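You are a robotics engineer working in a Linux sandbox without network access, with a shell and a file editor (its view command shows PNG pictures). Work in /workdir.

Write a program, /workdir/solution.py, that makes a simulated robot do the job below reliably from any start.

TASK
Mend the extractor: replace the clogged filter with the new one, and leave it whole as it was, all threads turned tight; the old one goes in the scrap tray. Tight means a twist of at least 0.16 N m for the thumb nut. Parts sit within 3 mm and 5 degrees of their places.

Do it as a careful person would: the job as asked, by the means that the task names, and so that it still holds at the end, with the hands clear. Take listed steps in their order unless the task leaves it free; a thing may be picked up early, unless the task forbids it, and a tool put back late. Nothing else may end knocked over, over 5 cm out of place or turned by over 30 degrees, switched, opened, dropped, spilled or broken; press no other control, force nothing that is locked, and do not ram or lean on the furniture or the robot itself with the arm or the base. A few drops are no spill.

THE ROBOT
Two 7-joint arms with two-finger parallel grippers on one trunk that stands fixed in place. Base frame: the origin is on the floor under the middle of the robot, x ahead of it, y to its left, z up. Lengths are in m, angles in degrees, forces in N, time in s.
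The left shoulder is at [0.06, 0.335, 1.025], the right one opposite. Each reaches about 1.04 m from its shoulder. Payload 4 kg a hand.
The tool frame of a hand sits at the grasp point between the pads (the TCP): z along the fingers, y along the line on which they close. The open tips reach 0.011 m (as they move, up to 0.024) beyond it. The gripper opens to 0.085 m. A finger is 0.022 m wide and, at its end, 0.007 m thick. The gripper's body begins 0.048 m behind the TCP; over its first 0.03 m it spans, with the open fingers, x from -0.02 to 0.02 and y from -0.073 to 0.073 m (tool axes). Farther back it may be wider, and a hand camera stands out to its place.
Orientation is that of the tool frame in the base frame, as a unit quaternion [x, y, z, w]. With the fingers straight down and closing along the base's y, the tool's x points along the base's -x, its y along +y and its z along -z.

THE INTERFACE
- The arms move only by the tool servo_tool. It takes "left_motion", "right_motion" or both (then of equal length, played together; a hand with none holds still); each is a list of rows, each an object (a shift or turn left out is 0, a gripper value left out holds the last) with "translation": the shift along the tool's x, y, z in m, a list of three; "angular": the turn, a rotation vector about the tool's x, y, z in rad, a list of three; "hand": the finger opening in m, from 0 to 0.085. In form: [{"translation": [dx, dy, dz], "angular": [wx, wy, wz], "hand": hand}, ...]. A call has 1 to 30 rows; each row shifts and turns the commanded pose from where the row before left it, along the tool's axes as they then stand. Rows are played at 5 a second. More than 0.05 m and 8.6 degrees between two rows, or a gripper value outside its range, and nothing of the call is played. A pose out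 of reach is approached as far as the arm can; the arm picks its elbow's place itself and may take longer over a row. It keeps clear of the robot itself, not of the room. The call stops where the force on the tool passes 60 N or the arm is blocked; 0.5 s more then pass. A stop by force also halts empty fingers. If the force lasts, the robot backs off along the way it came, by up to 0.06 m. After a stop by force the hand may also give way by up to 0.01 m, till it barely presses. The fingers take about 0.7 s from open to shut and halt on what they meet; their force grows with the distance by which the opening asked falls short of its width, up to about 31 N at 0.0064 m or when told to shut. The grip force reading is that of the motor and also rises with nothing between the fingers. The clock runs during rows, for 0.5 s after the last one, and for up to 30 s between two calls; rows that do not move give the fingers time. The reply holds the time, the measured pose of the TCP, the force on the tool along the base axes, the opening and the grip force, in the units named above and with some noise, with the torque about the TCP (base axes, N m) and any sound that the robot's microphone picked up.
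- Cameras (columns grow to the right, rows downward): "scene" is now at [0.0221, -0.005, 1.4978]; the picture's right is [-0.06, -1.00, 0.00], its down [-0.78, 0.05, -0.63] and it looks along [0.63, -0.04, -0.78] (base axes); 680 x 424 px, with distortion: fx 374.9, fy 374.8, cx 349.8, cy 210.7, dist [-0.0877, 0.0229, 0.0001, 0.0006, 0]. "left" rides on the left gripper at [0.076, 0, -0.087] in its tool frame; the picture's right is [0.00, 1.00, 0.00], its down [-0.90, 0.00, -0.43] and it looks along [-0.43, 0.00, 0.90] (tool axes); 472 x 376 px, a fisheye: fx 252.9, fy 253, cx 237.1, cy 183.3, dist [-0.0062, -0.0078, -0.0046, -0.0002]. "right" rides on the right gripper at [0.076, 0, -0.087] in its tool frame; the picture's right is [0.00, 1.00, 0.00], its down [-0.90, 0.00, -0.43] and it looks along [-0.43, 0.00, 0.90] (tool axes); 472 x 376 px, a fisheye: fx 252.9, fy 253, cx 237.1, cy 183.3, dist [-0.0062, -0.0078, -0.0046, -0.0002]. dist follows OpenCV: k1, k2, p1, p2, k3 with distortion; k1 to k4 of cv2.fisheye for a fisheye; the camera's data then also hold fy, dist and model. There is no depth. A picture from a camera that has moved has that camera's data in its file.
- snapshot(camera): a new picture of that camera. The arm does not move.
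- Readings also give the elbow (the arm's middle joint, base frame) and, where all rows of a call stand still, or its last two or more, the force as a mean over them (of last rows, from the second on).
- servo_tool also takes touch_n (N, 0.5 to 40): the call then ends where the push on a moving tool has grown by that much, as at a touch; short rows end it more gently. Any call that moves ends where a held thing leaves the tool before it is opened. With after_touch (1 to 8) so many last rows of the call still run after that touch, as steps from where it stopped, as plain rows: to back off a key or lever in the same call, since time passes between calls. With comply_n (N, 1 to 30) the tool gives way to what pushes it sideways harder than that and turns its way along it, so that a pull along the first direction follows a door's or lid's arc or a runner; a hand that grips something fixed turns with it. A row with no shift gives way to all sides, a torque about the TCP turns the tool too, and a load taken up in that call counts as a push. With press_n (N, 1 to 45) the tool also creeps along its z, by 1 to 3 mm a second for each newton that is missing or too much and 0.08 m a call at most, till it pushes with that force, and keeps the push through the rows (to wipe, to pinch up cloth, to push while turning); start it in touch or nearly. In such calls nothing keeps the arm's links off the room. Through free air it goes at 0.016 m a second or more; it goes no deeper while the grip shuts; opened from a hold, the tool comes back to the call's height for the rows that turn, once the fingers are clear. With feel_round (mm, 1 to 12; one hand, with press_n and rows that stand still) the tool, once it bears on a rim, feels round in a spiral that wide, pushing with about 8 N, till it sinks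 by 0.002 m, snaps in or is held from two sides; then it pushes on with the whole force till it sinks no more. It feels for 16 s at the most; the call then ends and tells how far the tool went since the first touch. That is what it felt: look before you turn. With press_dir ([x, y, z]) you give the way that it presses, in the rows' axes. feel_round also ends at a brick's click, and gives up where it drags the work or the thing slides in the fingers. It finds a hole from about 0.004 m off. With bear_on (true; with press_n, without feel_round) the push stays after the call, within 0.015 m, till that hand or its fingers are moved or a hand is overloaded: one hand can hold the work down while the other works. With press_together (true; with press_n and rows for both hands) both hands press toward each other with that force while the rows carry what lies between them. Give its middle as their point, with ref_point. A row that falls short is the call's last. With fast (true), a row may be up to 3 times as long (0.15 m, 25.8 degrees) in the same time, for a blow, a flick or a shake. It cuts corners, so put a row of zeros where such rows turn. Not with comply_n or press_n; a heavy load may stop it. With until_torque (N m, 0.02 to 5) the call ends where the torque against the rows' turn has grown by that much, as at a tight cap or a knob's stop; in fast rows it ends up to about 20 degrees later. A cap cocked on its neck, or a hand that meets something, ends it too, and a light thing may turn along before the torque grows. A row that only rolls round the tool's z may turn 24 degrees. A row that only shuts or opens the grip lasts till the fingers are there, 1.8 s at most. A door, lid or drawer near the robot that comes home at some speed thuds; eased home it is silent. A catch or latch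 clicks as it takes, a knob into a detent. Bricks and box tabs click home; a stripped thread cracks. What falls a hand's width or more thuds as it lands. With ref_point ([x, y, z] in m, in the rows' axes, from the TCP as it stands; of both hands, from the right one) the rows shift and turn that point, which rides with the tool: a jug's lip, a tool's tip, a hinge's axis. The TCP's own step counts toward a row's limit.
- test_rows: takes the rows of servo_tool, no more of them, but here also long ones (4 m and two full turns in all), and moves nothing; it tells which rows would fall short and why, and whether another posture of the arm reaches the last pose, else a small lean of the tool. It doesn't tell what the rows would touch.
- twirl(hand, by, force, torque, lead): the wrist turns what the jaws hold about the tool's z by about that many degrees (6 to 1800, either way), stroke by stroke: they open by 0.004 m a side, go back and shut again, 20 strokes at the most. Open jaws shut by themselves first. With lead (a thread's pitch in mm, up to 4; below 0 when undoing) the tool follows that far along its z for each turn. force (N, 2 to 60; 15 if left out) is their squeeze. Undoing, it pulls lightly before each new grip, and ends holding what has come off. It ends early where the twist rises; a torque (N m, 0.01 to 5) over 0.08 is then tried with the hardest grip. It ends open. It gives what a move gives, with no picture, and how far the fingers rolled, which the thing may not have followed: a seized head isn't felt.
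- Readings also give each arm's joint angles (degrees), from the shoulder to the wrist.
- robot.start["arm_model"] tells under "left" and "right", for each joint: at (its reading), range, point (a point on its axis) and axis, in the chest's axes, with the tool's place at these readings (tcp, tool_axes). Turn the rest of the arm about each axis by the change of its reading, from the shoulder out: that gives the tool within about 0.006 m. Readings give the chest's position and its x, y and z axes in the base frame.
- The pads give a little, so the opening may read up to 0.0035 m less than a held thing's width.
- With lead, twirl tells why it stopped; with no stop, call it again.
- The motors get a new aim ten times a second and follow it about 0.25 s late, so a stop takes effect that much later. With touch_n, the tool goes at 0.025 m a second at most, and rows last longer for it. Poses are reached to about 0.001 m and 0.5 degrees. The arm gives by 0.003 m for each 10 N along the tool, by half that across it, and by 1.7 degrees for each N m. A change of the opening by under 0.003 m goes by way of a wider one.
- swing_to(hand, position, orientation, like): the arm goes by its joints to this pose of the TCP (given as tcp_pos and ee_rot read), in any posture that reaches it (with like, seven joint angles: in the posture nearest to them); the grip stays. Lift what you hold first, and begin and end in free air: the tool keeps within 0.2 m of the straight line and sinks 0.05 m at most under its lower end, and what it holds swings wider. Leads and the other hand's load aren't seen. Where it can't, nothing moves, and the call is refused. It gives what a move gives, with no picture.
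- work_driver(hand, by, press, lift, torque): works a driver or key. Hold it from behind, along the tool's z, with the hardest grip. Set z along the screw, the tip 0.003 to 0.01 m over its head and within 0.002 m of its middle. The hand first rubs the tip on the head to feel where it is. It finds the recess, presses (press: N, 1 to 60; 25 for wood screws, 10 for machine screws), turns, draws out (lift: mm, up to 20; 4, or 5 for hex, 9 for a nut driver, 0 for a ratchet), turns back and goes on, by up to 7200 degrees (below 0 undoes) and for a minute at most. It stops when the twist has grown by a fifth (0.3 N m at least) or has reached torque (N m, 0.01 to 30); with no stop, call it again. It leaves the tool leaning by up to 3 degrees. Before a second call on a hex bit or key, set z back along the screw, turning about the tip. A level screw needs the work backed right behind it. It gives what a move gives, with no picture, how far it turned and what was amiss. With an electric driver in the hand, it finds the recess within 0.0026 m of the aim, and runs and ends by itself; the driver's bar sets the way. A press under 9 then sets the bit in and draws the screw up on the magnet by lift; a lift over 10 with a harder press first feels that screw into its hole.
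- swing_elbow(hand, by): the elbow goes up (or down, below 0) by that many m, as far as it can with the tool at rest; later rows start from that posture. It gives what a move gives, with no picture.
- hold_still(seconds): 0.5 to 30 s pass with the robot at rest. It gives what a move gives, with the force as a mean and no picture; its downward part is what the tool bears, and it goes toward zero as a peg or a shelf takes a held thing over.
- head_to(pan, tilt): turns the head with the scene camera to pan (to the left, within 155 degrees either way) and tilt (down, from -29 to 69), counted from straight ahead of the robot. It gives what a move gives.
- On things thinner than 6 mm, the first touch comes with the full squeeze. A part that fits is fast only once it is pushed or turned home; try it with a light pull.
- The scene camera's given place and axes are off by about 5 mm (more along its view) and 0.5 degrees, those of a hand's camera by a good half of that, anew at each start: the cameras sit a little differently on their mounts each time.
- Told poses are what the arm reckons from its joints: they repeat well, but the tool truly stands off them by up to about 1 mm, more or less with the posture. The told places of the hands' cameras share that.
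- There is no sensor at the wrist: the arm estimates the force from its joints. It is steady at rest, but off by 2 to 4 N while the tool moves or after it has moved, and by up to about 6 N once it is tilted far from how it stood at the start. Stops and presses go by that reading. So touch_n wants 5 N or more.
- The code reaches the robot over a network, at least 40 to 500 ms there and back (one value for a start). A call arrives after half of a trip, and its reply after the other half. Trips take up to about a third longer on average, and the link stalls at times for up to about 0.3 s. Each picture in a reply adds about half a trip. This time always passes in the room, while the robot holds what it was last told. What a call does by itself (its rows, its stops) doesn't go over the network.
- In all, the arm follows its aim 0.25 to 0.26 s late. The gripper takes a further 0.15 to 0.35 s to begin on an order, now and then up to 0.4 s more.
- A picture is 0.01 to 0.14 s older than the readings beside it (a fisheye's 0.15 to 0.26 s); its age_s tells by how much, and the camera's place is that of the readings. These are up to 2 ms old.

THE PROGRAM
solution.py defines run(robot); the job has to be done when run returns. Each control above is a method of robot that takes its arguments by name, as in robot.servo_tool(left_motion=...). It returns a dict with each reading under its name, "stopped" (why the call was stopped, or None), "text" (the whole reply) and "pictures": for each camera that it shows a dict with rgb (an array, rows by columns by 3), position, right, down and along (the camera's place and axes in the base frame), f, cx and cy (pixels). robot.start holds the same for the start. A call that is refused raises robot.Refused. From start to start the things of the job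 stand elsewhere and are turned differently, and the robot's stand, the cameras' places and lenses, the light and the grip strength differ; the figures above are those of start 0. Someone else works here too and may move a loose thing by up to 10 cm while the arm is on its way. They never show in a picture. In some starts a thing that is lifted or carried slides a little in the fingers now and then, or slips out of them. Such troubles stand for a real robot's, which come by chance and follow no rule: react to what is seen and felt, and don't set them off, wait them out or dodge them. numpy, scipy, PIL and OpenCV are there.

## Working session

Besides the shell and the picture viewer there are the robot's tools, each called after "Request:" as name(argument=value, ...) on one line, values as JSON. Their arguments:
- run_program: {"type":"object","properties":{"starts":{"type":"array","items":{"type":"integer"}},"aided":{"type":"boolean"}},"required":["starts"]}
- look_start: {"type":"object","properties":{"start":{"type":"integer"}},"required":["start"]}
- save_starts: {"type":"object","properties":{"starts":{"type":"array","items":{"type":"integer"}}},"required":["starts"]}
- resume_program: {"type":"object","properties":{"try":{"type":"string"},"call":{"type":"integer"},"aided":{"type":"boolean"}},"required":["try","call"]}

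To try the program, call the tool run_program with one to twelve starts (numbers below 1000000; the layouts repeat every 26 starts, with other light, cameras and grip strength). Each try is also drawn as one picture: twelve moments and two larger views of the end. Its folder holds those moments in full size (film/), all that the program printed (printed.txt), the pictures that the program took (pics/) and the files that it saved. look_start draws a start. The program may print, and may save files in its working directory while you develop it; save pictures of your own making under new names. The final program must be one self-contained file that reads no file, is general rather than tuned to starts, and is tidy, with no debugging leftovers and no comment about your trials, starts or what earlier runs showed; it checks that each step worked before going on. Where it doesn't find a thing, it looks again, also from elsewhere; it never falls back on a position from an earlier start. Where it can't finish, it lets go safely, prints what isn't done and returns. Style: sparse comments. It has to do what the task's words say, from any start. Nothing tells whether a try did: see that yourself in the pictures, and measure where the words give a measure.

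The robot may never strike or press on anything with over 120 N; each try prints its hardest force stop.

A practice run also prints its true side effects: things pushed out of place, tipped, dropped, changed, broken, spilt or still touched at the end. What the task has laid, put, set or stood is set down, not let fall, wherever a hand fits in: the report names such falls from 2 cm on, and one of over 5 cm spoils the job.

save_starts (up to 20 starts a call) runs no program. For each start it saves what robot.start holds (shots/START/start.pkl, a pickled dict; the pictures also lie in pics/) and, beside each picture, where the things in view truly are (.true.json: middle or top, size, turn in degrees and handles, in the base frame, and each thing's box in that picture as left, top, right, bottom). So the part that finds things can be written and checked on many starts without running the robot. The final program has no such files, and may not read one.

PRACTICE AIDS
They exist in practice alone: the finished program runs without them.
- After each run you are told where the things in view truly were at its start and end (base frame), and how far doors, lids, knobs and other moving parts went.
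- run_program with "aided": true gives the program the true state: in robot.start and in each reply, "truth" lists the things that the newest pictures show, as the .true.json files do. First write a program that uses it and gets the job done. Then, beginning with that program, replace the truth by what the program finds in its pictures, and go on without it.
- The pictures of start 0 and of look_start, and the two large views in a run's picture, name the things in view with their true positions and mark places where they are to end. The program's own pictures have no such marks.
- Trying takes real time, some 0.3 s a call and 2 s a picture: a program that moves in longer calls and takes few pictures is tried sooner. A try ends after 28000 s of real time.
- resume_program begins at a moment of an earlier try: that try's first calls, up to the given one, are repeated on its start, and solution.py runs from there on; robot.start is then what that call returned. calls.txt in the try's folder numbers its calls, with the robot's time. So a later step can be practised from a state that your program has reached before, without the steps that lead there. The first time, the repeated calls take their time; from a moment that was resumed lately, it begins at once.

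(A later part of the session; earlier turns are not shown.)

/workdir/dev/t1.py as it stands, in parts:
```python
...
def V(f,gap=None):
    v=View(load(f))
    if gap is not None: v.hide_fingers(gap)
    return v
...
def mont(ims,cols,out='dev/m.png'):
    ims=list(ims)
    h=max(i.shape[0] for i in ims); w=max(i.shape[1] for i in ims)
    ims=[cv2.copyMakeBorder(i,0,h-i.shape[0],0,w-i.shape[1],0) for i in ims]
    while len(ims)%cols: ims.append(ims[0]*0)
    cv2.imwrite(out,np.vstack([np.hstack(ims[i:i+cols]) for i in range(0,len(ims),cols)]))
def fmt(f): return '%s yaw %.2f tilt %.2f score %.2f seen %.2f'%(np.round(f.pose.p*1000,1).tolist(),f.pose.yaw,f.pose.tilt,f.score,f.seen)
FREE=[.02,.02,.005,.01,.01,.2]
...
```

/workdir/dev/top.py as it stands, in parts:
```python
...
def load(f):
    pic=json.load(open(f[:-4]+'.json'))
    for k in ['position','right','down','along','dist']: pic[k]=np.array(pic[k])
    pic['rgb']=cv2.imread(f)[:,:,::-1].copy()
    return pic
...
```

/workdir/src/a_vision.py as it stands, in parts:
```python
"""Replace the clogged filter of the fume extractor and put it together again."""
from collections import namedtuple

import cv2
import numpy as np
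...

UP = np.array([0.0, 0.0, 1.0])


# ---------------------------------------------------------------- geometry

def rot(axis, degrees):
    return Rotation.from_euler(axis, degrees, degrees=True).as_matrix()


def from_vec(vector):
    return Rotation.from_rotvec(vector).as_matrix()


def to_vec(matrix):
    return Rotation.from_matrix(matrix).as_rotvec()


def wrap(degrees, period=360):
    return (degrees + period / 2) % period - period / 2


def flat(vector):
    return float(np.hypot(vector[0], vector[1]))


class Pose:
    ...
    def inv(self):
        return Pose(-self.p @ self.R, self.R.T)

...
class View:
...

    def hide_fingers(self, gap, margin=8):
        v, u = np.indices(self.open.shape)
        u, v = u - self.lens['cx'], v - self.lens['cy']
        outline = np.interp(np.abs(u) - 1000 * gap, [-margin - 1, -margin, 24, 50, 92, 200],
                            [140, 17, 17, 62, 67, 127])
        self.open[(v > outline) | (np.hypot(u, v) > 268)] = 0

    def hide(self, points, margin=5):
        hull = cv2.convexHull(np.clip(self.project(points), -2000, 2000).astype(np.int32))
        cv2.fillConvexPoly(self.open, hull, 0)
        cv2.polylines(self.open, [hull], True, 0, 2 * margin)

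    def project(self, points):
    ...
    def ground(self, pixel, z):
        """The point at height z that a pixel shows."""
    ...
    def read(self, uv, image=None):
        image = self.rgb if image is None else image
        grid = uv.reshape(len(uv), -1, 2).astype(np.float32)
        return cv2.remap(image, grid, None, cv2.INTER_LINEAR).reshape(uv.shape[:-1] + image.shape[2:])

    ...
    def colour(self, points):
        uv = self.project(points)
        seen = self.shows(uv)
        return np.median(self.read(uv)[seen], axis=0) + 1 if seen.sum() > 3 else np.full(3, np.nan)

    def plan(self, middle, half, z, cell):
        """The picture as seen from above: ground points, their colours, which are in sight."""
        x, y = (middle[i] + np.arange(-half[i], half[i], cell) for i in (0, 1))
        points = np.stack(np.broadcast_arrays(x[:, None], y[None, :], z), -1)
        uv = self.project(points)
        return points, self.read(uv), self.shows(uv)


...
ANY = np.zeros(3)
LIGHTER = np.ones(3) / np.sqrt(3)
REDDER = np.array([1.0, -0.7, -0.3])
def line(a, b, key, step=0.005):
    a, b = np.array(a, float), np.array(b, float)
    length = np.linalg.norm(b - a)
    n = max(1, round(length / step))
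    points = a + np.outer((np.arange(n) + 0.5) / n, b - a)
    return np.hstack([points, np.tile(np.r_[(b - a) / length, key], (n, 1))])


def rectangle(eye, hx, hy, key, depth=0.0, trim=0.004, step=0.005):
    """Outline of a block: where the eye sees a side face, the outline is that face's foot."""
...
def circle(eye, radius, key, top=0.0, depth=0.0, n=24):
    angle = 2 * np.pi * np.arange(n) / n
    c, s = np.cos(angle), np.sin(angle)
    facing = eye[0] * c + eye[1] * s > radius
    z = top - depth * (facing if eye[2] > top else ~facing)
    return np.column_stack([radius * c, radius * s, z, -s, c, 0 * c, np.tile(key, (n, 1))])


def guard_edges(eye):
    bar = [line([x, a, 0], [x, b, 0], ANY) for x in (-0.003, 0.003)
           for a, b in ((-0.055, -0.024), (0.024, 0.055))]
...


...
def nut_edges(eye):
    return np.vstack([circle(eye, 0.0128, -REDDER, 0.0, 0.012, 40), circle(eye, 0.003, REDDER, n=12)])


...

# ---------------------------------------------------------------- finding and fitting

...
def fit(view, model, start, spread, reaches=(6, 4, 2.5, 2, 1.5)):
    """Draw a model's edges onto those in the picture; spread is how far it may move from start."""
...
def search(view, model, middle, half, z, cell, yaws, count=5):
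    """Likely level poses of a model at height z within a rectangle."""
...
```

View /workdir/dev/m.png

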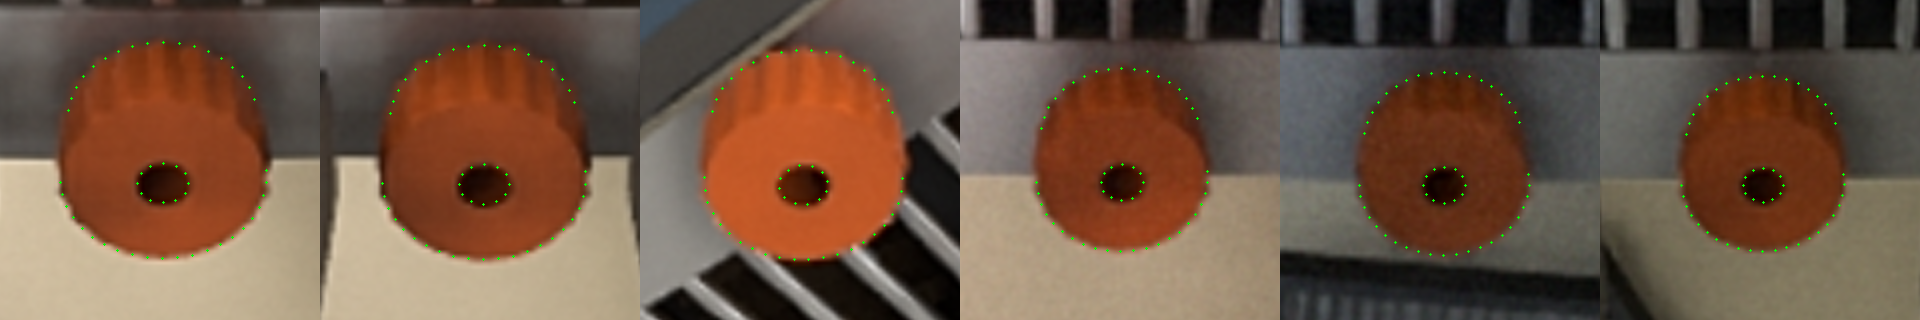

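```bash
cd /workdir; sed -i 's/circle(eye, 0.0128, -REDDER, 0.0, 0.012, 40)/circle(eye, 0.0122, -REDDER, 0.0, 0.0123, 40)/' src/a_vision.py
cat > dev/t4.py <<'EOF'
from t1 import *
def assembled(eye):
    n=[]
    for s in (-1,1):
        o=np.array([s*.073,0,.018]); e=circle(eye-o,.0122,-REDDER,0,.012,32); e[:,:3]+=o; n.append(e)
    return np.vstack([guard_edges(eye),*n])
F=[('shots/%d/pics/000_scene.png'%i,json.load(open('shots/%d/pics/000_scene.true.json'%i))['things']) for i in range(26)]
F=[(glob.glob('runs/010_start%d/pics/00[1-9]_scene.png'%s)[0],F[s][1]) for s in (1,2,3,4)]+F
ims=[]
for f,T in F:
    T={t['name']:t for t in T}; v=V(f); t=time.time(); out=f[-28:-18]
    for name,m,z,dz in (('filter guard',assembled,.822,.01),('new filter',filter_edges,.752,.002),('scrap tray',tray_edges,.77,.002)):
        fs=[fit(v,m,p,[.01,.01,dz,.003,.003,.1],(2,1.5,1.5)) for p in search(v,m,(.65,0),(.25,.5),z,.003,range(0,180,4),6)]
        fs.sort(key=lambda f:-f.score); b=fs[0]
        if name not in T: continue
        e=(b.pose.p-[*T[name]['centre'][:2],z])*1000
        other=[round(x.score,2) for x in fs if flat(x.pose.p-T[name]['centre'])>.03][:1]
        out+=' | %s y%.0f s%.2f %s'%(np.round(e).astype(int).tolist(),wrap(b.pose.yaw-T[name]['yaw']+(90 if 'tray' in name else 0),180),b.score,other)
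    print(out,'%.1f'%(time.time()-t))
    g=T['filter guard']['centre']
    P,rgb,seen=v.plan((g[0]-.05,g[1]-.1),(.25,.45),.74,.004)
    rgb=cv2.GaussianBlur(rgb,(0,0),.8)+1
    tab=v.colour(P[np.abs(P[...,0]-g[0]+.14)<.03][None].reshape(-1,3)[None][0][np.abs(P[np.abs(P[...,0]-g[0]+.14)<.03][:,1]-g[1])<.1])
    r,gg,b=np.moveaxis(rgb/tab,-1,0)
    free=seen&(r>.5)&(np.abs(gg/r-1)<.06)&(b/r<1.05)|seen&(r>.7)&(gg/r>.82)&(b/gg<.85)
    im=rgb[...,::-1].clip(0,255).astype('u1'); im[free]=im[free]//2+np.array([0,100,0],'u1'); ims.append(cv2.resize(im[::-1,::-1],None,fx=1.6,fy=1.6))
mont(ims,5)
EOF
python dev/t4.py
```

```text
10_start1/ | [6, 5, 7] y0 s0.81 [0.48] | [13, 4, 1] y1 s0.98 [0.77] | [19, 8, 0] y1 s0.67 [0.24] 1.4
10_start2/ | [-8, 6, 4] y0 s0.81 [0.48] | [-4, 6, 0] y0 s0.97 [0.81] | [-4, 7, -1] y0 s0.78 [0.46] 1.2
10_start3/ | [5, -8, -2] y0 s0.76 [0.4] | [7, -6, -2] y0 s0.96 [0.77] | [4, -10, -1] y-0 s0.80 [0.16] 1.2
10_start4/ | [-6, -1, 4] y1 s0.77 [0.47] | [0, -3, 0] y1 s0.97 [0.7] | [-5, 1, 0] y-0 s0.83 [] 1.2
shots/0/ | [-6, 7, 3] y0 s0.80 [0.45] | [-2, 6, -1] y-0 s0.99 [0.85] | [7, 9, -1] y0 s0.65 [0.49] 1.2
shots/1/ | [6, 4, 5] y0 s0.82 [0.47] | [13, 4, 1] y1 s0.98 [0.84] | [19, 8, 0] y1 s0.68 [0.49] 1.2
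shots/2/ | [-8, 6, 4] y-0 s0.79 [0.45] | [-3, 6, -1] y0 s0.98 [0.81] | [8, 8, -1] y1 s0.63 [0.48] 1.1
shots/3/ | [6, -7, -2] y-0 s0.76 [0.39] | [7, -6, -2] y0 s0.96 [0.88] | [17, -7, -1] y-0 s0.63 [0.23] 1.1
shots/4/ | [-6, 0, 3] y0 s0.75 [0.47] | [0, -2, 0] y0 s0.98 [0.71] | [-4, 0, 0] y-0 s0.82 [0.49] 1.1
shots/5/ | [-6, 14, 7] y0 s0.83 [0.48] | [-50, 249, 0] y-15 s0.88 [0.88] | [9, 16, -1] y0 s0.65 [0.48] 1.2
shots/6/ | [-4, 3, -5] y-0 s0.79 [0.44] | [-6, 6, -2] y0 s0.87 [0.83] | [7, 4, -1] y1 s0.61 [0.48] 1.2
shots/7/ | [11, -1, 2] y0 s0.76 [0.47] | [16, -3, 0] y1 s0.96 [0.85] 1.2
shots/8/ | [-2, -4, -2] y0 s0.80 [0.47] | [-2, -5, -1] y0 s0.98 [0.85] | [-5, -5, -1] y-0 s0.78 [0.46] 1.2
shots/9/ | [2, 2, 5] y-0 s0.81 [0.44] | [7, 1, 0] y-0 s0.98 [0.76] | [6, 3, 1] y-0 s0.76 [0.23] 1.3
shots/10/ | [-2, 8, -1] y0 s0.74 [0.47] | [-1, 10, -1] y0 s0.93 [0.86] | [-2, 8, -1] y0 s0.84 [0.49] 1.1
shots/11/ | [-10, -6, 8] y0 s0.78 [0.45] | [-1, -8, 1] y0 s0.96 [0.76] | [5, -4, -1] y-0 s0.57 [] 1.1
shots/12/ | [3, 1, 2] y0 s0.81 [0.45] | [6, 1, -1] y-0 s0.99 [0.77] | [5, 1, 0] y1 s0.84 [0.17] 1.2
shots/13/ | [4, 5, 12] y-1 s0.76 [0.45] | [11, 4, 1] y-1 s0.97 [0.75] | [18, 11, 0] y1 s0.71 [0.5] 1.3
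shots/14/ | [-6, 7, 1] y-1 s0.79 [0.48] | [-6, 10, -1] y-0 s0.93 [0.8] | [10, 10, 0] y0 s0.49 [0.41] 1.1
shots/15/ | [-1, 8, 3] y0 s0.81 [0.49] | [2, 8, 0] y0 s0.90 [0.82] | [0, 10, 0] y0 s0.80 [0.47] 1.2
shots/16/ | [8, 2, 5] y-1 s0.83 [0.47] | [12, 2, 0] y-0 s0.97 [0.83] | [13, 8, -1] y2 s0.60 [0.45] 1.3
shots/17/ | [-9, -4, 7] y-0 s0.78 [0.46] | [-4, -6, 0] y-1 s0.93 [0.87] | [-3, -53, 0] y3 s0.28 [0.28] 1.1
shots/18/ | [-5, 8, 0] y-0 s0.85 [0.53] | [-4, 10, -1] y-0 s0.95 [0.8] | [-5, 8, -1] y-0 s0.81 [0.48] 1.3
shots/19/ | [2, 1, 12] y0 s0.80 [0.46] | [11, -3, 2] y-0 s0.95 [0.79] | [13, 5, 0] y0 s0.76 [0.46] 1.4
shots/20/ | [-10, -1, 6] y1 s0.81 [0.45] | [-2, -3, 0] y0 s0.99 [0.8] | [3, 2, 1] y1 s0.66 [0.51] 1.3
shots/21/ | [-5, 5, 2] y0 s0.75 [0.5] | [-2, 6, 0] y0 s0.98 [0.9] | [-2, 6, -1] y-0 s0.83 [0.45] 1.1
shots/22/ | [0, 0, -1] y-0 s0.77 [0.51] | [3, 1, -1] y-0 s0.98 [0.84] | [-1, 0, 0] y-1 s0.45 [0.35] 1.4
shots/23/ | [-1, 2, 6] y0 s0.79 [0.43] | [5, 1, 0] y1 s0.99 [0.85] | [12, 5, -1] y0 s0.63 [0.5] 1.4
shots/24/ | [9, 13, 5] y0 s0.80 [0.45] | [14, 14, -1] y0 s0.98 [0.83] | [13, 15, -1] y1 s0.71 [0.43] 1.4
shots/25/ | [-17, -4, -5] y-0 s0.74 [0.46] | [-22, -3, -1] y-0 s0.90 [0.72] | [-6, -6, -1] y1 s0.52 [0.17] 1.2
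```

View /workdir/dev/m.png

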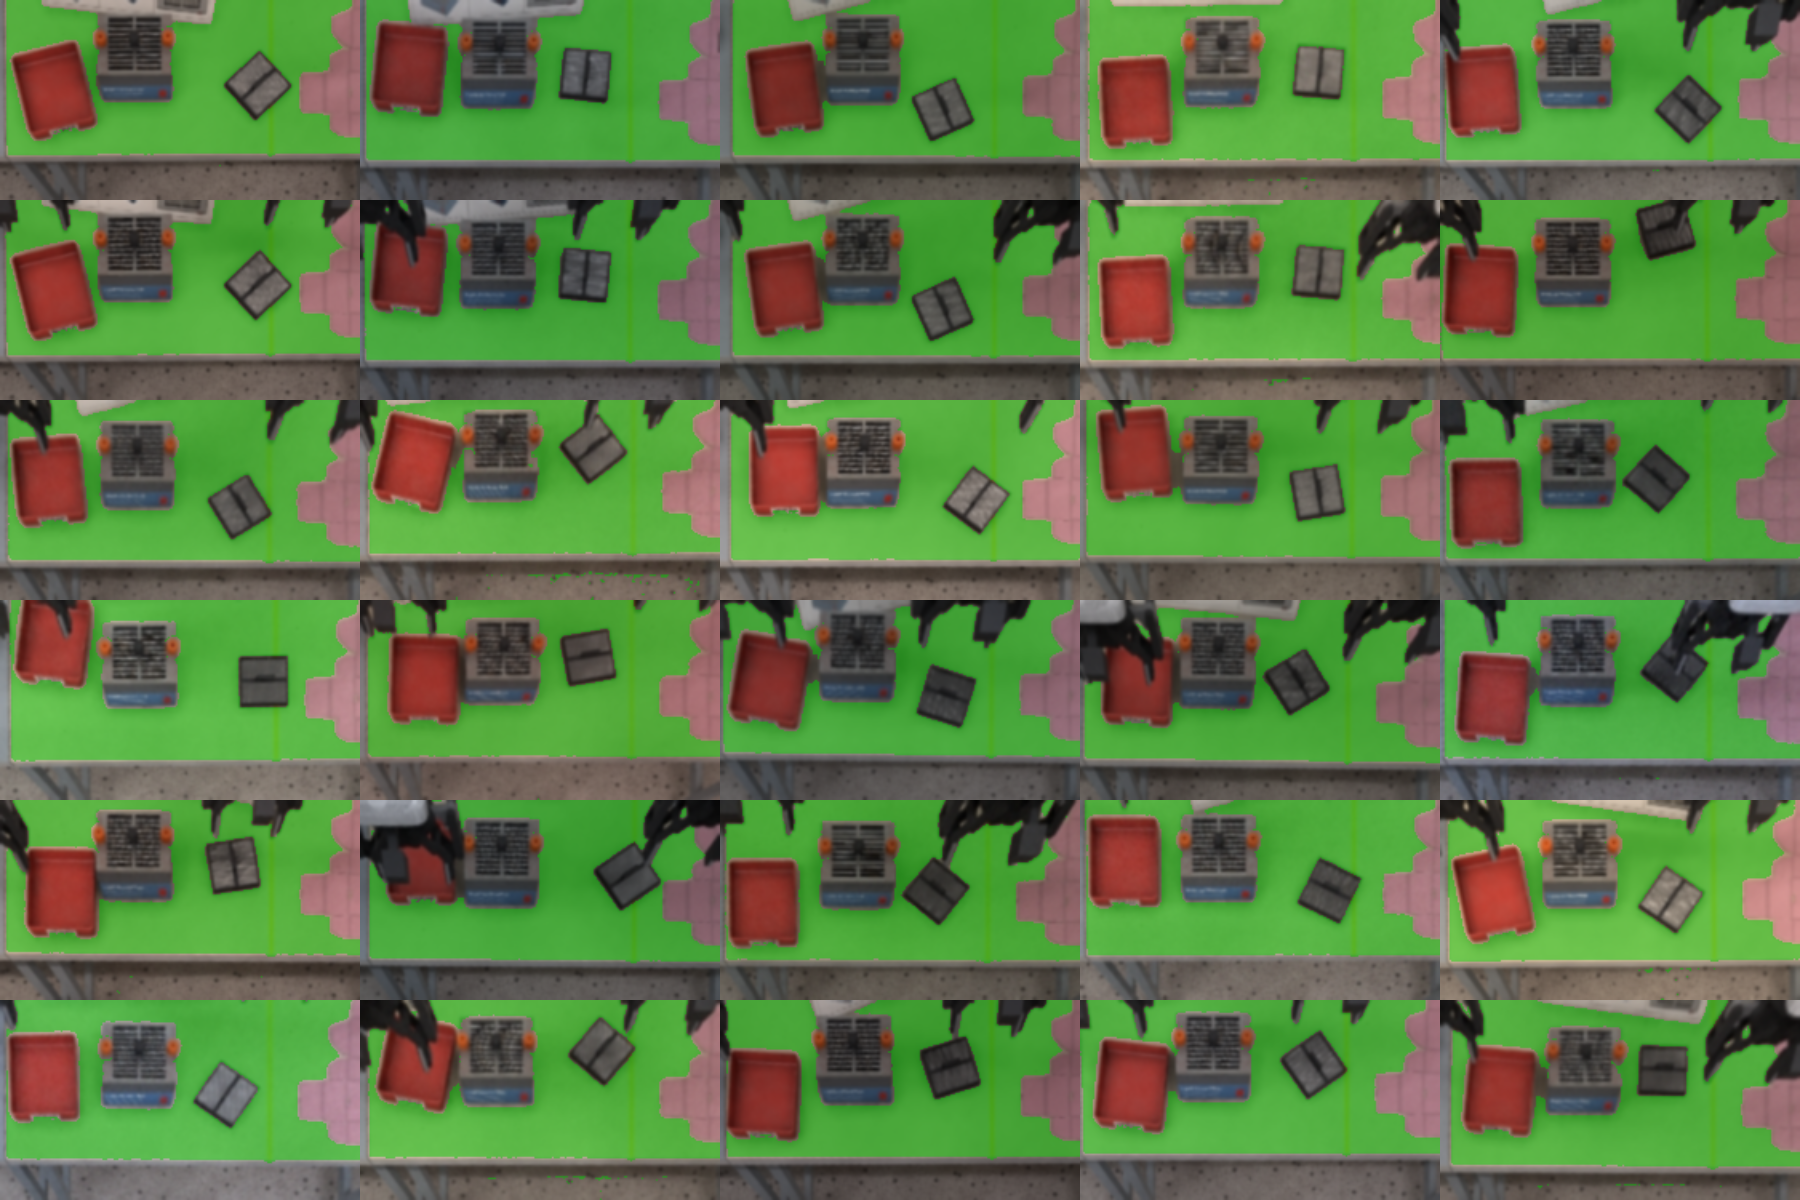

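```bash
cd /workdir; python - <<'EOF'
import pickle,numpy as np
s=pickle.load(open('shots/0/start.pkl','rb'))
print([k for k in s.keys()])
for side in ('left','right'):
    m=s['arm_model'][side]; print(side, type(m), m.keys() if isinstance(m,dict) else '')
    for j in m['joints']: print('  ',j)
for i in (1,5,9,14,20): 
    s=pickle.load(open(f'shots/{i}/start.pkl','rb')); print(s['left_joint angles'],s['left_ee_rot'],s['right_joint angles'],s['right_ee_rot'],s['left_tcp_pos'])
EOF
grep -h "q7\|twirl\|come off" runs/006_start0/printed.txt | cut -c1-230 | tail -22; tail -12 runs/009_start0/printed.txt | cut -c1-300
```

```text
['stopped', 'text', 'clock', 'left_tcp_pos', 'left_ee_rot', 'left_contact_force', 'left_torque', 'left_finger_gap', 'left_grip_force', 'left_joint angles', 'left_elbow', 'right_tcp_pos', 'right_ee_rot', 'right_contact_force', 'right_torque', 'right_finger_gap', 'right_grip_force', 'right_joint angles', 'right_elbow', 'chest position', 'chest axes', 'head pan, tilt', 'pictures', 'arm_model']
left <class 'dict'> dict_keys(['at', 'range', 'point', 'axis', 'slides', 'tcp', 'tool_axes'])
grip [0.6485, -0.0284, 0.8274]  f [2.7, 0.0, 0.0] tz 0.05 gap 0.0259 t 652.4  
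roll -3 q7 65 q3 -4 [0.6485, -0.0284, 0.8274]  f [0.8, 0.0, 0.9] tz -0.13 gap 0.0255 t 653.5  
roll -3 q7 68 q3 -5 [0.6485, -0.0283, 0.8274]  f [0.7, 0.1, 1.5] tz 0.03 gap 0.0255 t 654.6  
roll -3 q7 71 q3 -5 [0.6486, -0.0288, 0.8274]  f [0.5, 1.3, -0.3] tz -0.18 gap 0.0252 t 655.7  
roll -3 q7 73 q3 -6 [0.6487, -0.0292, 0.8274]  f [0.2, 0.8, 0.6] tz -0.15 gap 0.0252 t 656.8  
roll -3 q7 76 q3 -7 [0.6487, -0.029, 0.8274]  f [-1.4, 0.7, 0.2] tz -0.3 gap 0.0252 t 657.9  
roll -3 q7 79 q3 -7 [0.6487, -0.029, 0.8273]  f [-0.9, 0.2, 0.4] tz -0.29 gap 0.0252 t 659.0  
roll -3 q7 82 q3 -8 [0.6488, -0.029, 0.8273]  f [0.2, -0.4, -1.5] tz -0.24 gap 0.0252 t 660.1  
roll -3 q7 85 q3 -8 [0.6488, -0.029, 0.8273]  f [0.8, -0.5, -1.0] tz -0.09 gap 0.0252 t 661.2  
roll -3 q7 88 q3 -9 [0.6488, -0.0289, 0.8273]  f [1.1, 0.1, 0.6] tz -0.25 gap 0.0252 t 662.3  
roll -3 q7 90 q3 -10 [0.6489, -0.0289, 0.8273]  f [-1.2, 0.2, 1.0] tz -0.11 gap 0.0252 t 663.4  
    thumb nut [0.519, 0.109, 0.749] 24.0 0; thumb nut [0.649, -0.028, 0.831] -17.0 0; fume extractor [0.649, 0.045, 0.787] -90.0 0Traceback (most recent call last):
  File "<stdin>", line 6, in <module>
KeyError: 'joints'
```

```bash
cd /workdir; python - <<'EOF'
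import pickle,numpy as np
s=pickle.load(open('shots/0/start.pkl','rb'))
for side in ('left','right'):
    m=s['arm_model'][side]; print(side, m['range'], m['axis'][-1], m['point'][0], m['point'][1])
for i in (1,5,9,14,20): 
    s=pickle.load(open(f'shots/{i}/start.pkl','rb')); print(s['left_joint angles'],s['left_ee_rot'],s['right_joint angles'],s['left_tcp_pos'], s['chest position'])
EOF
grep -v "^ " runs/006_start0/printed.txt | cut -c1-200 | sed -n '40,75p'; grep -i "left" runs/006_start0/calls.txt | cut -c1-160 | head -8
```

```text
left [[-175.0, 175.0], [-126.0, 126.0], [-175.0, 175.0], [2.0, 145.0], [-175.0, 175.0], [-117.0, 117.0], [-175.0, 175.0]] [-0.0009, -0.0004, -1.0] [0.06, 0.33, -0.1284] [0.0599, 0.3354, 0.0]
right [[-175.0, 175.0], [-126.0, 126.0], [-175.0, 175.0], [2.0, 145.0], [-175.0, 175.0], [-117.0, 117.0], [-175.0, 175.0]] [-0.0001, -0.0014, 1.0] [0.06, -0.33, -0.1284] [0.0582, -0.3351, 0.0]
[-6.7, 28.6, -38.5, 81.7, 17.8, 76.0, 147.2] [-0.001, 1.0, 0.0, -0.002] [-24.8, 33.5, -65.1, 83.8, 30.4, 81.9, 139.1] [0.5086, 0.1893, 1.0116] [-0.0001, 0.0, 1.0249]
[-1.4, 13.7, -30.1, 88.8, 6.9, 79.3, 150.8] [0.0, 1.0, 0.0, 0.0] [-19.7, 30.2, -55.5, 83.1, 25.0, 79.6, 143.4] [0.4228, 0.1817, 1.0676] [0.0, -0.0001, 1.0247]
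[-4.6, 31.0, -40.1, 79.0, 19.9, 77.1, 144.1] [0.0, 1.0, 0.0, 0.0] [-26.9, 31.1, -64.1, 84.2, 28.1, 82.0, 142.2] [0.5168, 0.1685, 1.0101] [-0.0001, 0.0002, 1.0248]
[6.8, 22.6, -33.2, 84.3, 12.5, 76.9, 139.1] [-0.001, 1.0, 0.001, 0.0] [-39.7, 32.6, -77.8, 87.0, 31.8, 86.0, 141.5] [0.4458, 0.1128, 1.0345] [0.0, -0.0001, 1.0248]
[-1.5, 15.8, -33.3, 87.5, 8.7, 79.4, 147.6] [0.0, 1.0, 0.0, 0.0] [-23.9, 33.5, -64.5, 83.0, 30.2, 82.3, 139.1] [0.4283, 0.1678, 1.0643] [0.0, 0.0, 1.0247]
go cmd [ 0.648  -0.028   0.8837] err mm [0.  0.  3.8] rot [ 0.  -0.1 -0.1] f [ 1.2  0.5 -1.4] tq [-0.08  0.15 -0.09] gap 0.0252 q [ 11.5  66.5 -59.8  42.7  52.5  88.9 139. ] t 130.0  
roll 139 cmd [ 0.648  -0.028   0.8837] err mm [-0.1 -0.1  3.4] rot [-0.   0.1  0. ] f [ 1.8  0.4 -0.1] tq [-0.06  0.2  -0.09] gap 0.0252 q [ 38.8  59.   36.4  44.9 -30.8  83.   33.7] t 133.4  
go cmd [ 0.52   -0.06    0.8837] err mm [ 1.  -0.4  3.8] rot [-0.   0.1  0.1] f [ 0.6  1.2 -0.8] tq [-0.2   0.05 -0.05] gap 0.0252 q [ 51.7  42.2  38.2  82.4 -27.3  64.8  38.7] t 135.8  
go cmd [ 0.52  -0.06   0.775] err mm [ 1.  -0.1  3.8] rot [-0.   0.1  0.1] f [-0.3  0.6  0.3] tq [-0.23 -0.12  0.06] gap 0.0252 q [ 49.4  51.   33.5  87.9 -33.2  51.4  43.2] t 137.5  
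go cmd [ 0.5209 -0.0599  0.7719] err mm [0. 0. 0.] rot [0. 0. 0.] f [-0.4  0.  -0.3] tq [-0.12 -0.03 -0.03] gap 0.0252 q [ 49.2  51.6  33.   88.  -33.5  50.6  43.4] t 140.3 stopped in row 6 (right han
grip 0.0 cmd [ 0.5209 -0.0599  0.7719] err mm [0.1 0.  0. ] rot [-0.  -0.  -0.3] f [ 0.7  1.  -0.4] tq [-0.22  0.05  0.06] gap 0.0451 q [ 49.2  51.6  33.1  88.  -33.5  50.7  43.1] t 142.4  
go cmd [ 0.52 -0.06  0.8 ] err mm [ 0.1 -0.8 -0.1] rot [ 0.  -0.1 -0.3] f [ 0.1  0.2 -0.1] tq [ 0.03 -0.06  0.  ] gap 0.0451 q [ 49.8  48.8  34.1  87.6 -31.6  53.4  41.8] t 143.5  
go cmd [ 0.52 -0.06  0.9 ] err mm [-0.9 -0.2 -1. ] rot [-0.  -0.  -0.3] f [-0.1  0.4  0.3] tq [-0.08 -0.15 -0.06] gap 0.0451 q [ 51.7  41.2  38.1  82.  -26.3  66.   37.6] t 146.4  
go cmd [ 0.42 -0.38  1.05] err mm [-3.  -0.3 -0.4] rot [ 0.  -0.2 -0.2] f [ 1.2  0.5 -0.6] tq [-0.12  0.05 -0.06] gap 0.0451 q [ 25.2   8.2  38.9  98.6  -5.4  74.9 104.8] t 149.9  
go cmd [0.648 0.118 0.89 ] err mm [0.9 1.  0.7] rot [-0.   0.2  0.2] f [-1.3  2.7 -2.6] tq [-0.42  0.02  0.05] gap 0.0399 q [17.  51.  -6.3 56.   5.  73.4 67.4] t 152.8  
go cmd [0.648 0.118 0.85 ] err mm [0.8 0.2 0.4] rot [-0.2 -0.   0.2] f [ 1.5  3.2 -2.5] tq [-0.49  0.35  0.12] gap 0.0399 q [16.9 53.1 -6.3 59.4  5.3 67.8 67.1] t 154.2  
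roll 82 cmd [0.648 0.118 0.85 ] err mm [1.  0.4 0.8] rot [-0.2 -0.2  0.2] f [-0.7  1.7 -2. ] tq [-0.25  0.07 -0.03] gap 0.0399 q [ -3.   67.8 -67.1  58.6  59.1  83.3 123.4] t 156.8  
grip 30.1 cmd [0.648 0.118 0.85 ] err mm [0.7 1.3 0.5] rot [-0.1 -0.2  0.5] f [-0.4  4.5 -1.3] tq [-0.25  0.16 -0.04] gap 0.0255 q [ -2.9  67.7 -66.9  58.5  59.   83.4 123.2] t 158.5  
roll -300 cmd [0.648  0.118  0.8508] err mm [ 0.3 -0.3  0.8] rot [-0.4 -0.2  0.6] f [-3.2  1.3 -4.7] tq [-0.22  0.22  0.  ] gap 0.0255 q [  43.    62.4   61.1   61.5  -52.2   81.  -119.5] t 163.8  
grip 0.0 cmd [0.648  0.118  0.8508] err mm [ 0.3 -0.3  1. ] rot [-0.4 -0.2  0.7] f [-0.4  2.1 -2.5] tq [-0.2   0.08  0.02] gap 0.0364 q [  43.1   62.3   61.    61.6  -52.    80.9 -119.7] t 166.2  
roll 300 cmd [0.648  0.118  0.8508] err mm [1.2 1.  1. ] rot [-0.3 -0.1 -0.1] f [ 1.1  3.  -1.7] tq [-0.44  0.28  0.06] gap 0.0367 q [ -2.1  65.7 -61.9  58.4  54.3  81.1 125.6] t 171.8  
grip 31.0 cmd [0.648  0.118  0.8508] err mm [1.  1.3 2. ] rot [-0.2 -0.1  0.1] f [-0.9  6.3  0.3] tq [-0.44  0.12  0.05] gap 0.0255 q [ -2.   65.6 -61.7  58.3  54.1  81.3 125.6] t 173.3  
roll -300 cmd [0.648  0.118  0.8517] err mm [ 0.4 -0.6  1.8] rot [-0.2 -0.2  0.2] f [-0.1 -1.1 -3.5] tq [-0.14  0.44  0.02] gap 0.0255 q [  41.6   60.5   55.9   61.1  -47.4   79.  -121.3] t 178.7  
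grip 0.0 cmd [0.648  0.118  0.8517] err mm [1.  0.5 2.1] rot [-0.2 -0.1  0.2] f [-0.8  2.4 -1.4] tq [-0.35  0.11  0.11] gap 0.0367 q [  41.4   60.5   55.8   61.   -47.4   79.  -121.2] t 180.4  
roll 300 cmd [0.648  0.118  0.8517] err mm [1.2 0.7 2.1] rot [-0.2 -0.1  0.1] f [-0.2  3.3 -2.9] tq [-0.4   0.16  0.17] gap 0.0367 q [ -0.5  63.1 -55.1  58.3  48.2  78.5 127.9] t 185.9  
grip 31.0 cmd [0.648  0.118  0.8517] err mm [0.9 1.1 2. ] rot [ 0.  -0.1  0.3] f [-0.3  4.9 -1.5] tq [-0.26  0.26  0.12] gap 0.0255 q [ -0.3  63.  -54.8  58.2  48.1  78.6 127.7] t 187.4  
roll -300 cmd [0.648  0.118  0.8525] err mm [ 0.4 -0.1  1.9] rot [-0.2 -0.2  0.6] f [-3.1  3.  -2.7] tq [-0.41  0.31  0.  ] gap 0.0255 q [  44.7   64.9   68.3   61.4  -57.9   84.7 -117.3] t 192.8  
grip 0.1 cmd [0.648  0.118  0.8525] err mm [1.5 0.6 2. ] rot [-0.2 -0.3  0.1] f [ 0.3  1.8 -3.9] tq [-0.25  0.27  0.06] gap 0.0364 q [  44.5   64.9   68.1   61.3  -57.8   84.5 -117. ] t 194.3  
roll 300 cmd [0.648  0.118  0.8525] err mm [1.5 0.3 2.1] rot [-0.3 -0.1 -0.2] f [ 0.1  3.4 -1.7] tq [-0.53  0.2   0.12] gap 0.0364 q [ -1.7  64.9 -60.5  58.2  52.8  80.6 126.3] t 199.7  
grip 30.5 cmd [0.648  0.118  0.8525] err mm [0.8 1.4 2.6] rot [-0.1 -0.1  0.1] f [-0.8  4.3  0.3] tq [-0.23  0.17  0.12] gap 0.0255 q [ -1.6  64.8 -60.2  58.   52.6  80.9 126.1] t 201.2  
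roll -300 cmd [0.648  0.118  0.8533] err mm [ 0.5 -0.5  2.9] rot [-0.4 -0.2  0.1] f [ 1.7  1.3 -2.7] tq [-0.42  0.43  0.11] gap 0.0255 q [  43.1   62.2   61.6   61.2  -52.3   81.7 -119. ] t 206.6  
grip 0.0 cmd [0.648  0.118  0.8533] err mm [0.6 0.4 3.3] rot [ 0.1 -0.1  0.1] f [ 0.2  2.1 -1.8] tq [-0.24  0.22  0.06] gap 0.0364 q [  43.    62.3   61.6   60.8  -51.9   81.8 -119.3] t 208.1  
roll 300 cmd [0.648  0.118  0.8533] err mm [0.8 0.  2.1] rot [-0.3 -0.   0.2] f [-0.8  3.4 -1.8] tq [-0.43 -0.1   0.09] gap 0.0364 q [ -1.9  65.4 -61.9  58.   53.9  81.5 125.5] t 213.7  
grip 31.2 cmd [0.648  0.118  0.8533] err mm [1.1 1.3 2.5] rot [-0.1 -0.   0.3] f [ 0.6  4.7 -0.9] tq [-0.21  0.11  0.02] gap 0.0255 q [ -1.9  65.3 -61.7  58.   53.9  81.6 125.5] t 215.2  
roll -300 cmd [0.648  0.118  0.8542] err mm [ 0.4 -0.3  2.5] rot [-0.1 -0.1  0.5] f [-2.2  1.4 -6. ] tq [-0.6   0.25 -0.02] gap 0.0252 q [  44.6   64.8   68.3   61.   -57.6   85.  -117.5] t 220.6  
grip 0.0 cmd [0.648  0.118  0.8542] err mm [0.7 0.  3.4] rot [-0.   0.  -0.1] f [-0.1  2.4 -0.9] tq [-0.33  0.04  0.08] gap 0.0364 q [  44.5   64.7   68.1   60.8  -57.3   85.  -117.2] t 222.4  
roll 300 cmd [0.648  0.118  0.8542] err mm [0.8 0.  3.5] rot [-0.2 -0.1  0.2] f [ 0.8  3.5 -1.7] tq [-0.43  0.25  0.06] gap 0.0364 q [ -1.5  64.6 -60.2  58.   52.3  80.9 126.1] t 227.8  
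grip 30.9 cmd [0.648  0.118  0.8542] err mm [0.6 1.5 3.3] rot [-0.1 -0.   0.3] f [-0.6  4.  -0.5] tq [-0.12  0.22  0.14] gap 0.0252 q [ -1.5  64.5 -60.   58.   52.2  80.9 126.1] t 229.3  
roll -300 cmd [0.648 0.118 0.855] err mm [0.3 0.1 3.3] rot [-0.3 -0.   0.6] f [-4.5  3.2 -0.8] tq [-0.39 -0.14  0.01] gap 0.0252 q [  43.    62.1   61.5   60.9  -51.9   81.9 -119.7] t 234.7  
go cmd [0.648 0.118 0.857] err mm [0.3 0.  1.3] rot [-0.3 -0.   0.3] f [-3.   2.6 -4.4] tq [-0.3   0.1  -0.01] gap 0.0252 q [  43.    62.    61.4   60.9  -51.8   81.9 -119.6] t 235.8  
go cmd [0.648 0.118 0.855] err mm [0.4 0.1 3.3] rot [-0.3 -0.   0.3] f [-2.9  3.  -2. ] tq [-0.3   0.36  0.01] gap 0.0252 q [  42.9   62.1   61.3   60.7  -51.7   82.  -119.6] t 237.5  
```

```bash
cd /workdir; python - <<'EOF'
s=open('src/a_vision.py').read()
a=s.index('def guard_edges'); b=s.index('# ---------------------------------------------------------------- finding and fitting')
s=s[:a]+'''def shifted(edges, by):
    return edges + np.r_[by, np.zeros(6)]


def guard_edges(eye):
    bar = [line([x, a, 0], [x, b, 0], ANY) for x in (-0.003, 0.003)
           for a, b in ((-0.055, -0.024), (0.024, 0.055))]
    return np.vstack([rectangle(eye, 0.083, 0.066, ANY), rectangle(eye, 0.0589, 0.0578, ANY),
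                      circle(eye, 0.0115, LIGHTER, 0.019, 0.015), *bar])


def closed_extractor_edges(eye):
    tops = [np.array([x, 0, NUT_HEIGHT]) for x in (-STUD, STUD)]
    nuts = [shifted(circle(eye - top, 0.0122, -REDDER, 0.0, 0.0123, 32), top) for top in tops]
    return np.vstack([guard_edges(eye), *nuts])


def housing_edges(eye):
    rim = rectangle(eye, 0.084, 0.068, ANY, trim=0.007, step=0.004)
    beyond = ((eye - rim[:, :3])[:, :2] * rim[:, [4, 3]] * [1, -1]).sum(1) / eye[2]
    recess = shifted(rectangle(eye, 0.0597, 0.0597, LIGHTER), -0.0018 * UP)
    return np.vstack([rim[(beyond < 0) | (beyond > 0.15)], recess])


def bar_edges(key):
    return np.vstack([line([a * s, -0.005 * s, 0], [b * s, -0.005 * s, 0], key, 0.003)
                      for s in (-1, 1) for a, b in ((-0.052, -0.024), (0.024, 0.052))])


def new_filter_edges(eye):
    return np.vstack([rectangle(eye, 0.059, 0.059, LIGHTER, 0.012, step=0.004), bar_edges(LIGHTER)])


def old_filter_edges(eye):
    return np.vstack([rectangle(eye, 0.059, 0.059, ANY, 0.012), bar_edges(-LIGHTER),
                      rectangle(eye, 0.054, 0.054, LIGHTER, step=0.008)])


def nut_edges(eye):
    return np.vstack([circle(eye, 0.0122, -REDDER, 0.0, 0.0123, 40), circle(eye, 0.003, REDDER, n=12)])


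def tray_edges(eye):
    return rectangle(eye, 0.095, 0.080, -REDDER, 0.02, trim=0.015, step=0.007)


'''+s[b:]
s=s.replace('''UP = np.array([0.0, 0.0, 1.0])
''','''UP = np.array([0.0, 0.0, 1.0])

# The extractor's measures (m).
HOUSING_HEIGHT = 0.078
GUARD_THICKNESS = 0.004
NUT_HEIGHT = 0.018
STUD = 0.073
THREAD = 0.006
PITCH = 0.001
FILTER_SINK = 0.014
TRAY_DEPTH = 0.026
''')
s=s.replace('''    def hide_fingers(self, gap, margin=8):
        v, u = np.indices(self.open.shape)
        u, v = u - self.lens['cx'], v - self.lens['cy']
        outline = np.interp(np.abs(u) - 1000 * gap, [-margin - 1, -margin, 24, 50, 92, 200],
                            [140, 17, 17, 62, 67, 127])
        self.open[(v > outline) | (np.hypot(u, v) > 268)] = 0

    def hide(self, points, margin=5):
        hull = cv2.convexHull(np.clip(self.project(points), -2000, 2000).astype(np.int32))
        cv2.fillConvexPoly(self.open, hull, 0)
        cv2.polylines(self.open, [hull], True, 0, 2 * margin)
''','''    def without_fingers(self, gap):
        v, u = np.indices(self.open.shape)
        u, v = u - self.lens['cx'], v - self.lens['cy']
        outline = np.interp(np.abs(u) - 1000 * gap, [-9, -8, 24, 50, 92, 200], [140, 17, 17, 62, 67, 127])
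        view = copy(self)
        view.open = self.open * ((v < outline) & (np.hypot(u, v) < 268))
        return view

    def without(self, points):
        hull = cv2.convexHull(np.clip(self.project(points), -2000, 2000).astype(np.int32))
        view = copy(self)
        view.open = cv2.polylines(cv2.fillConvexPoly(self.open.copy(), hull, 0), [hull], True, 0, 8)
        return view
''')
s=s.replace("from collections import namedtuple\n","from collections import namedtuple\nfrom copy import copy\n")
open('src/a_vision.py','w').write(s)
t=open('dev/t1.py').read().replace("if gap is not None: v.hide_fingers(gap)","if gap is not None: v=v.without_fingers(gap)")
open('dev/t1.py','w').write(t)
EOF
cat > dev/t5.py <<'EOF'
from t1 import *
R='runs/%03d_start0/pics/%s.png'
PL=np.array([[x,y,0] for x in np.linspace(-.045,.045,7) for y in (-.04,-.03,-.02,.02,.03,.04)])
BAR=np.array([[x,0,0] for x in (-.05,-.045,-.04,-.035,-.03,.03,.035,.04,.045,.05)])
def col(v,p):
    a,b=v.colour(p@PL),v.colour(p@BAR); return 'pl %s bar %s b/r %.2f rel %.2f'%(a.round(),b.round(),a[2]/a[0],a[2]/a[0]/(b[2]/b[0]))
C=[(R%(3,'003_right'),.085,new_filter_edges,.752),(R%(3,'008_right'),.085,new_filter_edges,.752),(R%(8,'212_left'),.03,old_filter_edges,.754),(R%(7,'175_right'),.085,old_filter_edges,.806),(R%(7,'194_left'),.04,old_filter_edges,.802),(R%(8,'203_left'),.008,old_filter_edges,.802),(R%(8,'241_right'),.045,new_filter_edges,.81),(R%(8,'216_right'),.085,new_filter_edges,.806)]
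C+=[(sorted(glob.glob('runs/010_start%d/pics/0*_right.png'%s))[-1],.045,new_filter_edges,.752) for s in (1,2,3,4)]
for f,g,m,z in C:
    v=V(f,g); fs=[fit(v,m,p,FREE) for p in search(v,m,v.ground([237,170],z),(.12,.12),z,.002,range(0,180,3))]
    b=max(fs,key=lambda f:f.score*f.seen**.3); print(f[5:8],f[-13:],fmt(b),[round(x.score,2) for x in fs],col(v,b.pose))
print('held')
ims=[]
for f,g,m,lean,dz in [(R%(8,'228_right'),.008,new_filter_edges,12,.0035),(R%(8,'231_right'),.008,new_filter_edges,12,.0035),(R%(8,'236_right'),.008,new_filter_edges,12,.0035),(R%(8,'207_left'),.008,old_filter_edges,12,.0035),(R%(7,'161_right'),.0234,guard_edges,12,.0055),(R%(7,'164_right'),.0234,guard_edges,12,.0055),(R%(7,'167_right'),.0234,guard_edges,12,.0055),(R%(8,'254_right'),.0234,guard_edges,12,.0055)]:
    v=V(f,g); tip=v.camera@Pose([.0765,0,-.111],np.array([[0,-.9026,-.4305],[1,0,0],[0,-.4305,.9026]])).inv()
    p=tip@Pose([0,0,dz],rot('y',180+lean)).inv()
    b=fit(v,m,p,[.005,.003,.005,.02,.15,.03],(10,6,4,2.5,2,1.5)); h=p.inv()@b.pose
    print(f[-13:],np.round(h.p*1000,1),np.round(np.degrees(to_vec(h.R)),2),'%.2f %.2f'%(b.score,b.seen))
print('scene')
for i in range(0,26,2):
    v=V('shots/%d/pics/000_scene.png'%i); fs=[fit(v,new_filter_edges,p,[.01,.01,.002,.003,.003,.1],(2,1.5,1.5)) for p in search(v,new_filter_edges,(.65,0),(.25,.5),.752,.003,range(0,180,4),6)]
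    fs.sort(key=lambda f:-f.score); print(i,[(round(f.score,2),int(1000*flat(f.pose.p-fs[0].pose.p))) for f in fs[:4]],col(v,fs[0].pose))
EOF
python dev/t5.py
```

```text
003 003_right.png [567.0, -229.8, 753.8] yaw 45.57 tilt 0.11 score 0.99 seen 1.00 [0.99, 0.52, 0.46, 0.54, 0.62] pl [115. 110. 106.] bar [60. 58. 58.] b/r 0.92 rel 0.95
003 008_right.png [568.8, -229.3, 754.0] yaw 45.70 tilt 0.23 score 0.85 seen 0.72 [0.85, 0.59, 0.58, 0.61, 0.26] pl [80. 77. 73.] bar [49. 48. 47.] b/r 0.91 rel 0.94
008 /212_left.png [604.3, 274.5, 753.5] yaw 94.12 tilt 0.24 score 0.79 seen 0.85 [0.79, 0.59, 0.33, 0.48, 0.32] pl [39. 29. 20.] bar [56. 54. 54.] b/r 0.51 rel 0.53
007 175_right.png [649.0, 50.0, 821.0] yaw 89.92 tilt 0.29 score 0.55 seen 1.00 [0.5, 0.55, 0.29, 0.34, 0.42] pl [37. 28. 19.] bar [49. 48. 48.] b/r 0.51 rel 0.52
007 /194_left.png [646.7, 42.8, 801.8] yaw 89.84 tilt 0.37 score 0.54 seen 0.87 [0.54, 0.19, 0.35, 0.44, 0.4] pl [37. 27. 18.] bar [40. 39. 38.] b/r 0.49 rel 0.52
008 /203_left.png [640.7, 47.1, 804.8] yaw 89.87 tilt 0.12 score 0.52 seen 0.58 [0.35, 0.52, 0.4, 0.31, 0.39] pl [37. 28. 19.] bar [42. 31. 21.] b/r 0.52 rel 1.05
008 241_right.png [660.9, 50.3, 813.4] yaw 90.00 tilt 0.09 score 0.58 seen 0.81 [0.58, 0.57, 0.49, 0.47, 0.43] pl [80. 77. 73.] bar [48. 46. 44.] b/r 0.92 rel 1.00
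008 216_right.png [645.4, 41.3, 809.8] yaw 89.97 tilt 0.17 score 0.53 seen 0.94 [0.48, 0.53, 0.23, 0.39, 0.42] pl [38. 36. 34.] bar [39. 39. 39.] b/r 0.91 rel 0.92
010 037_right.png [613.3, -251.0, 752.3] yaw 131.92 tilt 0.07 score 0.96 seen 0.79 [0.96, 0.51, 0.53, 0.62, 0.39] pl [109. 100.  96.] bar [54. 50. 50.] b/r 0.89 rel 0.95
010 037_right.png [706.5, -272.0, 750.4] yaw 173.91 tilt 0.06 score 0.98 seen 0.76 [0.98, 0.55, 0.83, 0.67, 0.77] pl [72. 75. 78.] bar [38. 42. 46.] b/r 1.08 rel 0.90
010 038_right.png [613.6, -208.0, 745.0] yaw 24.11 tilt 0.02 score 0.98 seen 0.67 [0.98, 0.81, 0.65, 0.41, 0.7] pl [75. 75. 69.] bar [41. 42. 41.] b/r 0.92 rel 0.92
010 037_right.png [711.2, -300.5, 757.4] yaw 174.36 tilt 0.19 score 0.99 seen 0.76 [0.99, 0.73, 0.83, 0.6, 0.76] pl [130. 123. 114.] bar [70. 68. 64.] b/r 0.88 rel 0.96
held
228_right.png [-0.9  1.6  2. ] [-0.05 -0.19 -0.01] 0.84 0.57
231_right.png [-2.1  1.5  2. ] [ 0.11  0.02 -0.03] 0.80 0.58
236_right.png [-1.3  1.2  5.6] [-2.36 -0.16  0.01] 0.78 0.57
/207_left.png [ 0.3  2.2 -0.8] [-0.14 12.01 -0.06] 0.92 0.59
161_right.png [-1.8  1.6  1.3] [ 0.16 -0.09 -0.11] 0.86 0.59
164_right.png [-1.8  1.6  1.4] [ 0.09 -0.04 -0.17] 0.83 0.59
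167_right.png [-1.8  1.7  1.3] [-0.11 -0.14 -0.08] 0.89 0.59
254_right.png [-1.4  1.7  3.3] [-0.23 -0.16 -0.14] 0.86 0.58
scene
0 [(0.99, 0), (0.79, 325), (0.78, 314), (0.7, 342)] pl [80. 79. 77.] bar [40. 40. 39.] b/r 0.96 rel 0.98
2 [(0.98, 0), (0.79, 219), (0.77, 15), (0.74, 231)] pl [81. 82. 85.] bar [27. 27. 30.] b/r 1.05 rel 0.93
4 [(0.98, 0), (0.83, 253), (0.77, 20), (0.69, 241)] pl [109. 101.  94.] bar [44. 41. 35.] b/r 0.86 rel 1.09
6 [(0.87, 0), (0.68, 292), (0.62, 15), (0.6, 320)] pl [93. 89. 86.] bar [38. 37. 36.] b/r 0.93 rel 0.99
8 [(0.99, 0), (0.84, 14), (0.77, 303), (0.75, 313)] pl [132. 123. 117.] bar [43. 39. 37.] b/r 0.89 rel 1.02
10 [(0.93, 0), (0.8, 203), (0.77, 213), (0.74, 12)] pl [59. 60. 59.] bar [30. 30. 31.] b/r 1.00 rel 0.98
12 [(0.99, 0), (0.78, 14), (0.78, 217), (0.78, 206)] pl [83. 75. 71.] bar [38. 33. 30.] b/r 0.85 rel 1.08
14 [(0.93, 0), (0.77, 218), (0.75, 207), (0.7, 13)] pl [64. 62. 61.] bar [28. 27. 27.] b/r 0.95 rel 1.00
16 [(0.97, 0), (0.82, 259), (0.81, 16), (0.79, 248)] pl [95. 88. 84.] bar [35. 33. 30.] b/r 0.88 rel 1.02
18 [(0.95, 0), (0.78, 213), (0.72, 228), (0.67, 14)] pl [56. 55. 51.] bar [29. 27. 26.] b/r 0.91 rel 1.00
20 [(0.99, 0), (0.79, 15), (0.79, 263), (0.78, 252)] pl [141. 130. 118.] bar [49. 44. 39.] b/r 0.84 rel 1.04
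22 [(0.98, 0), (0.81, 255), (0.77, 18), (0.67, 275)] pl [90. 86. 82.] bar [36. 33. 31.] b/r 0.92 rel 1.04
24 [(0.98, 0), (0.81, 12), (0.8, 248), (0.77, 260)] pl [86. 84. 85.] bar [37. 36. 37.] b/r 0.99 rel 0.98
```

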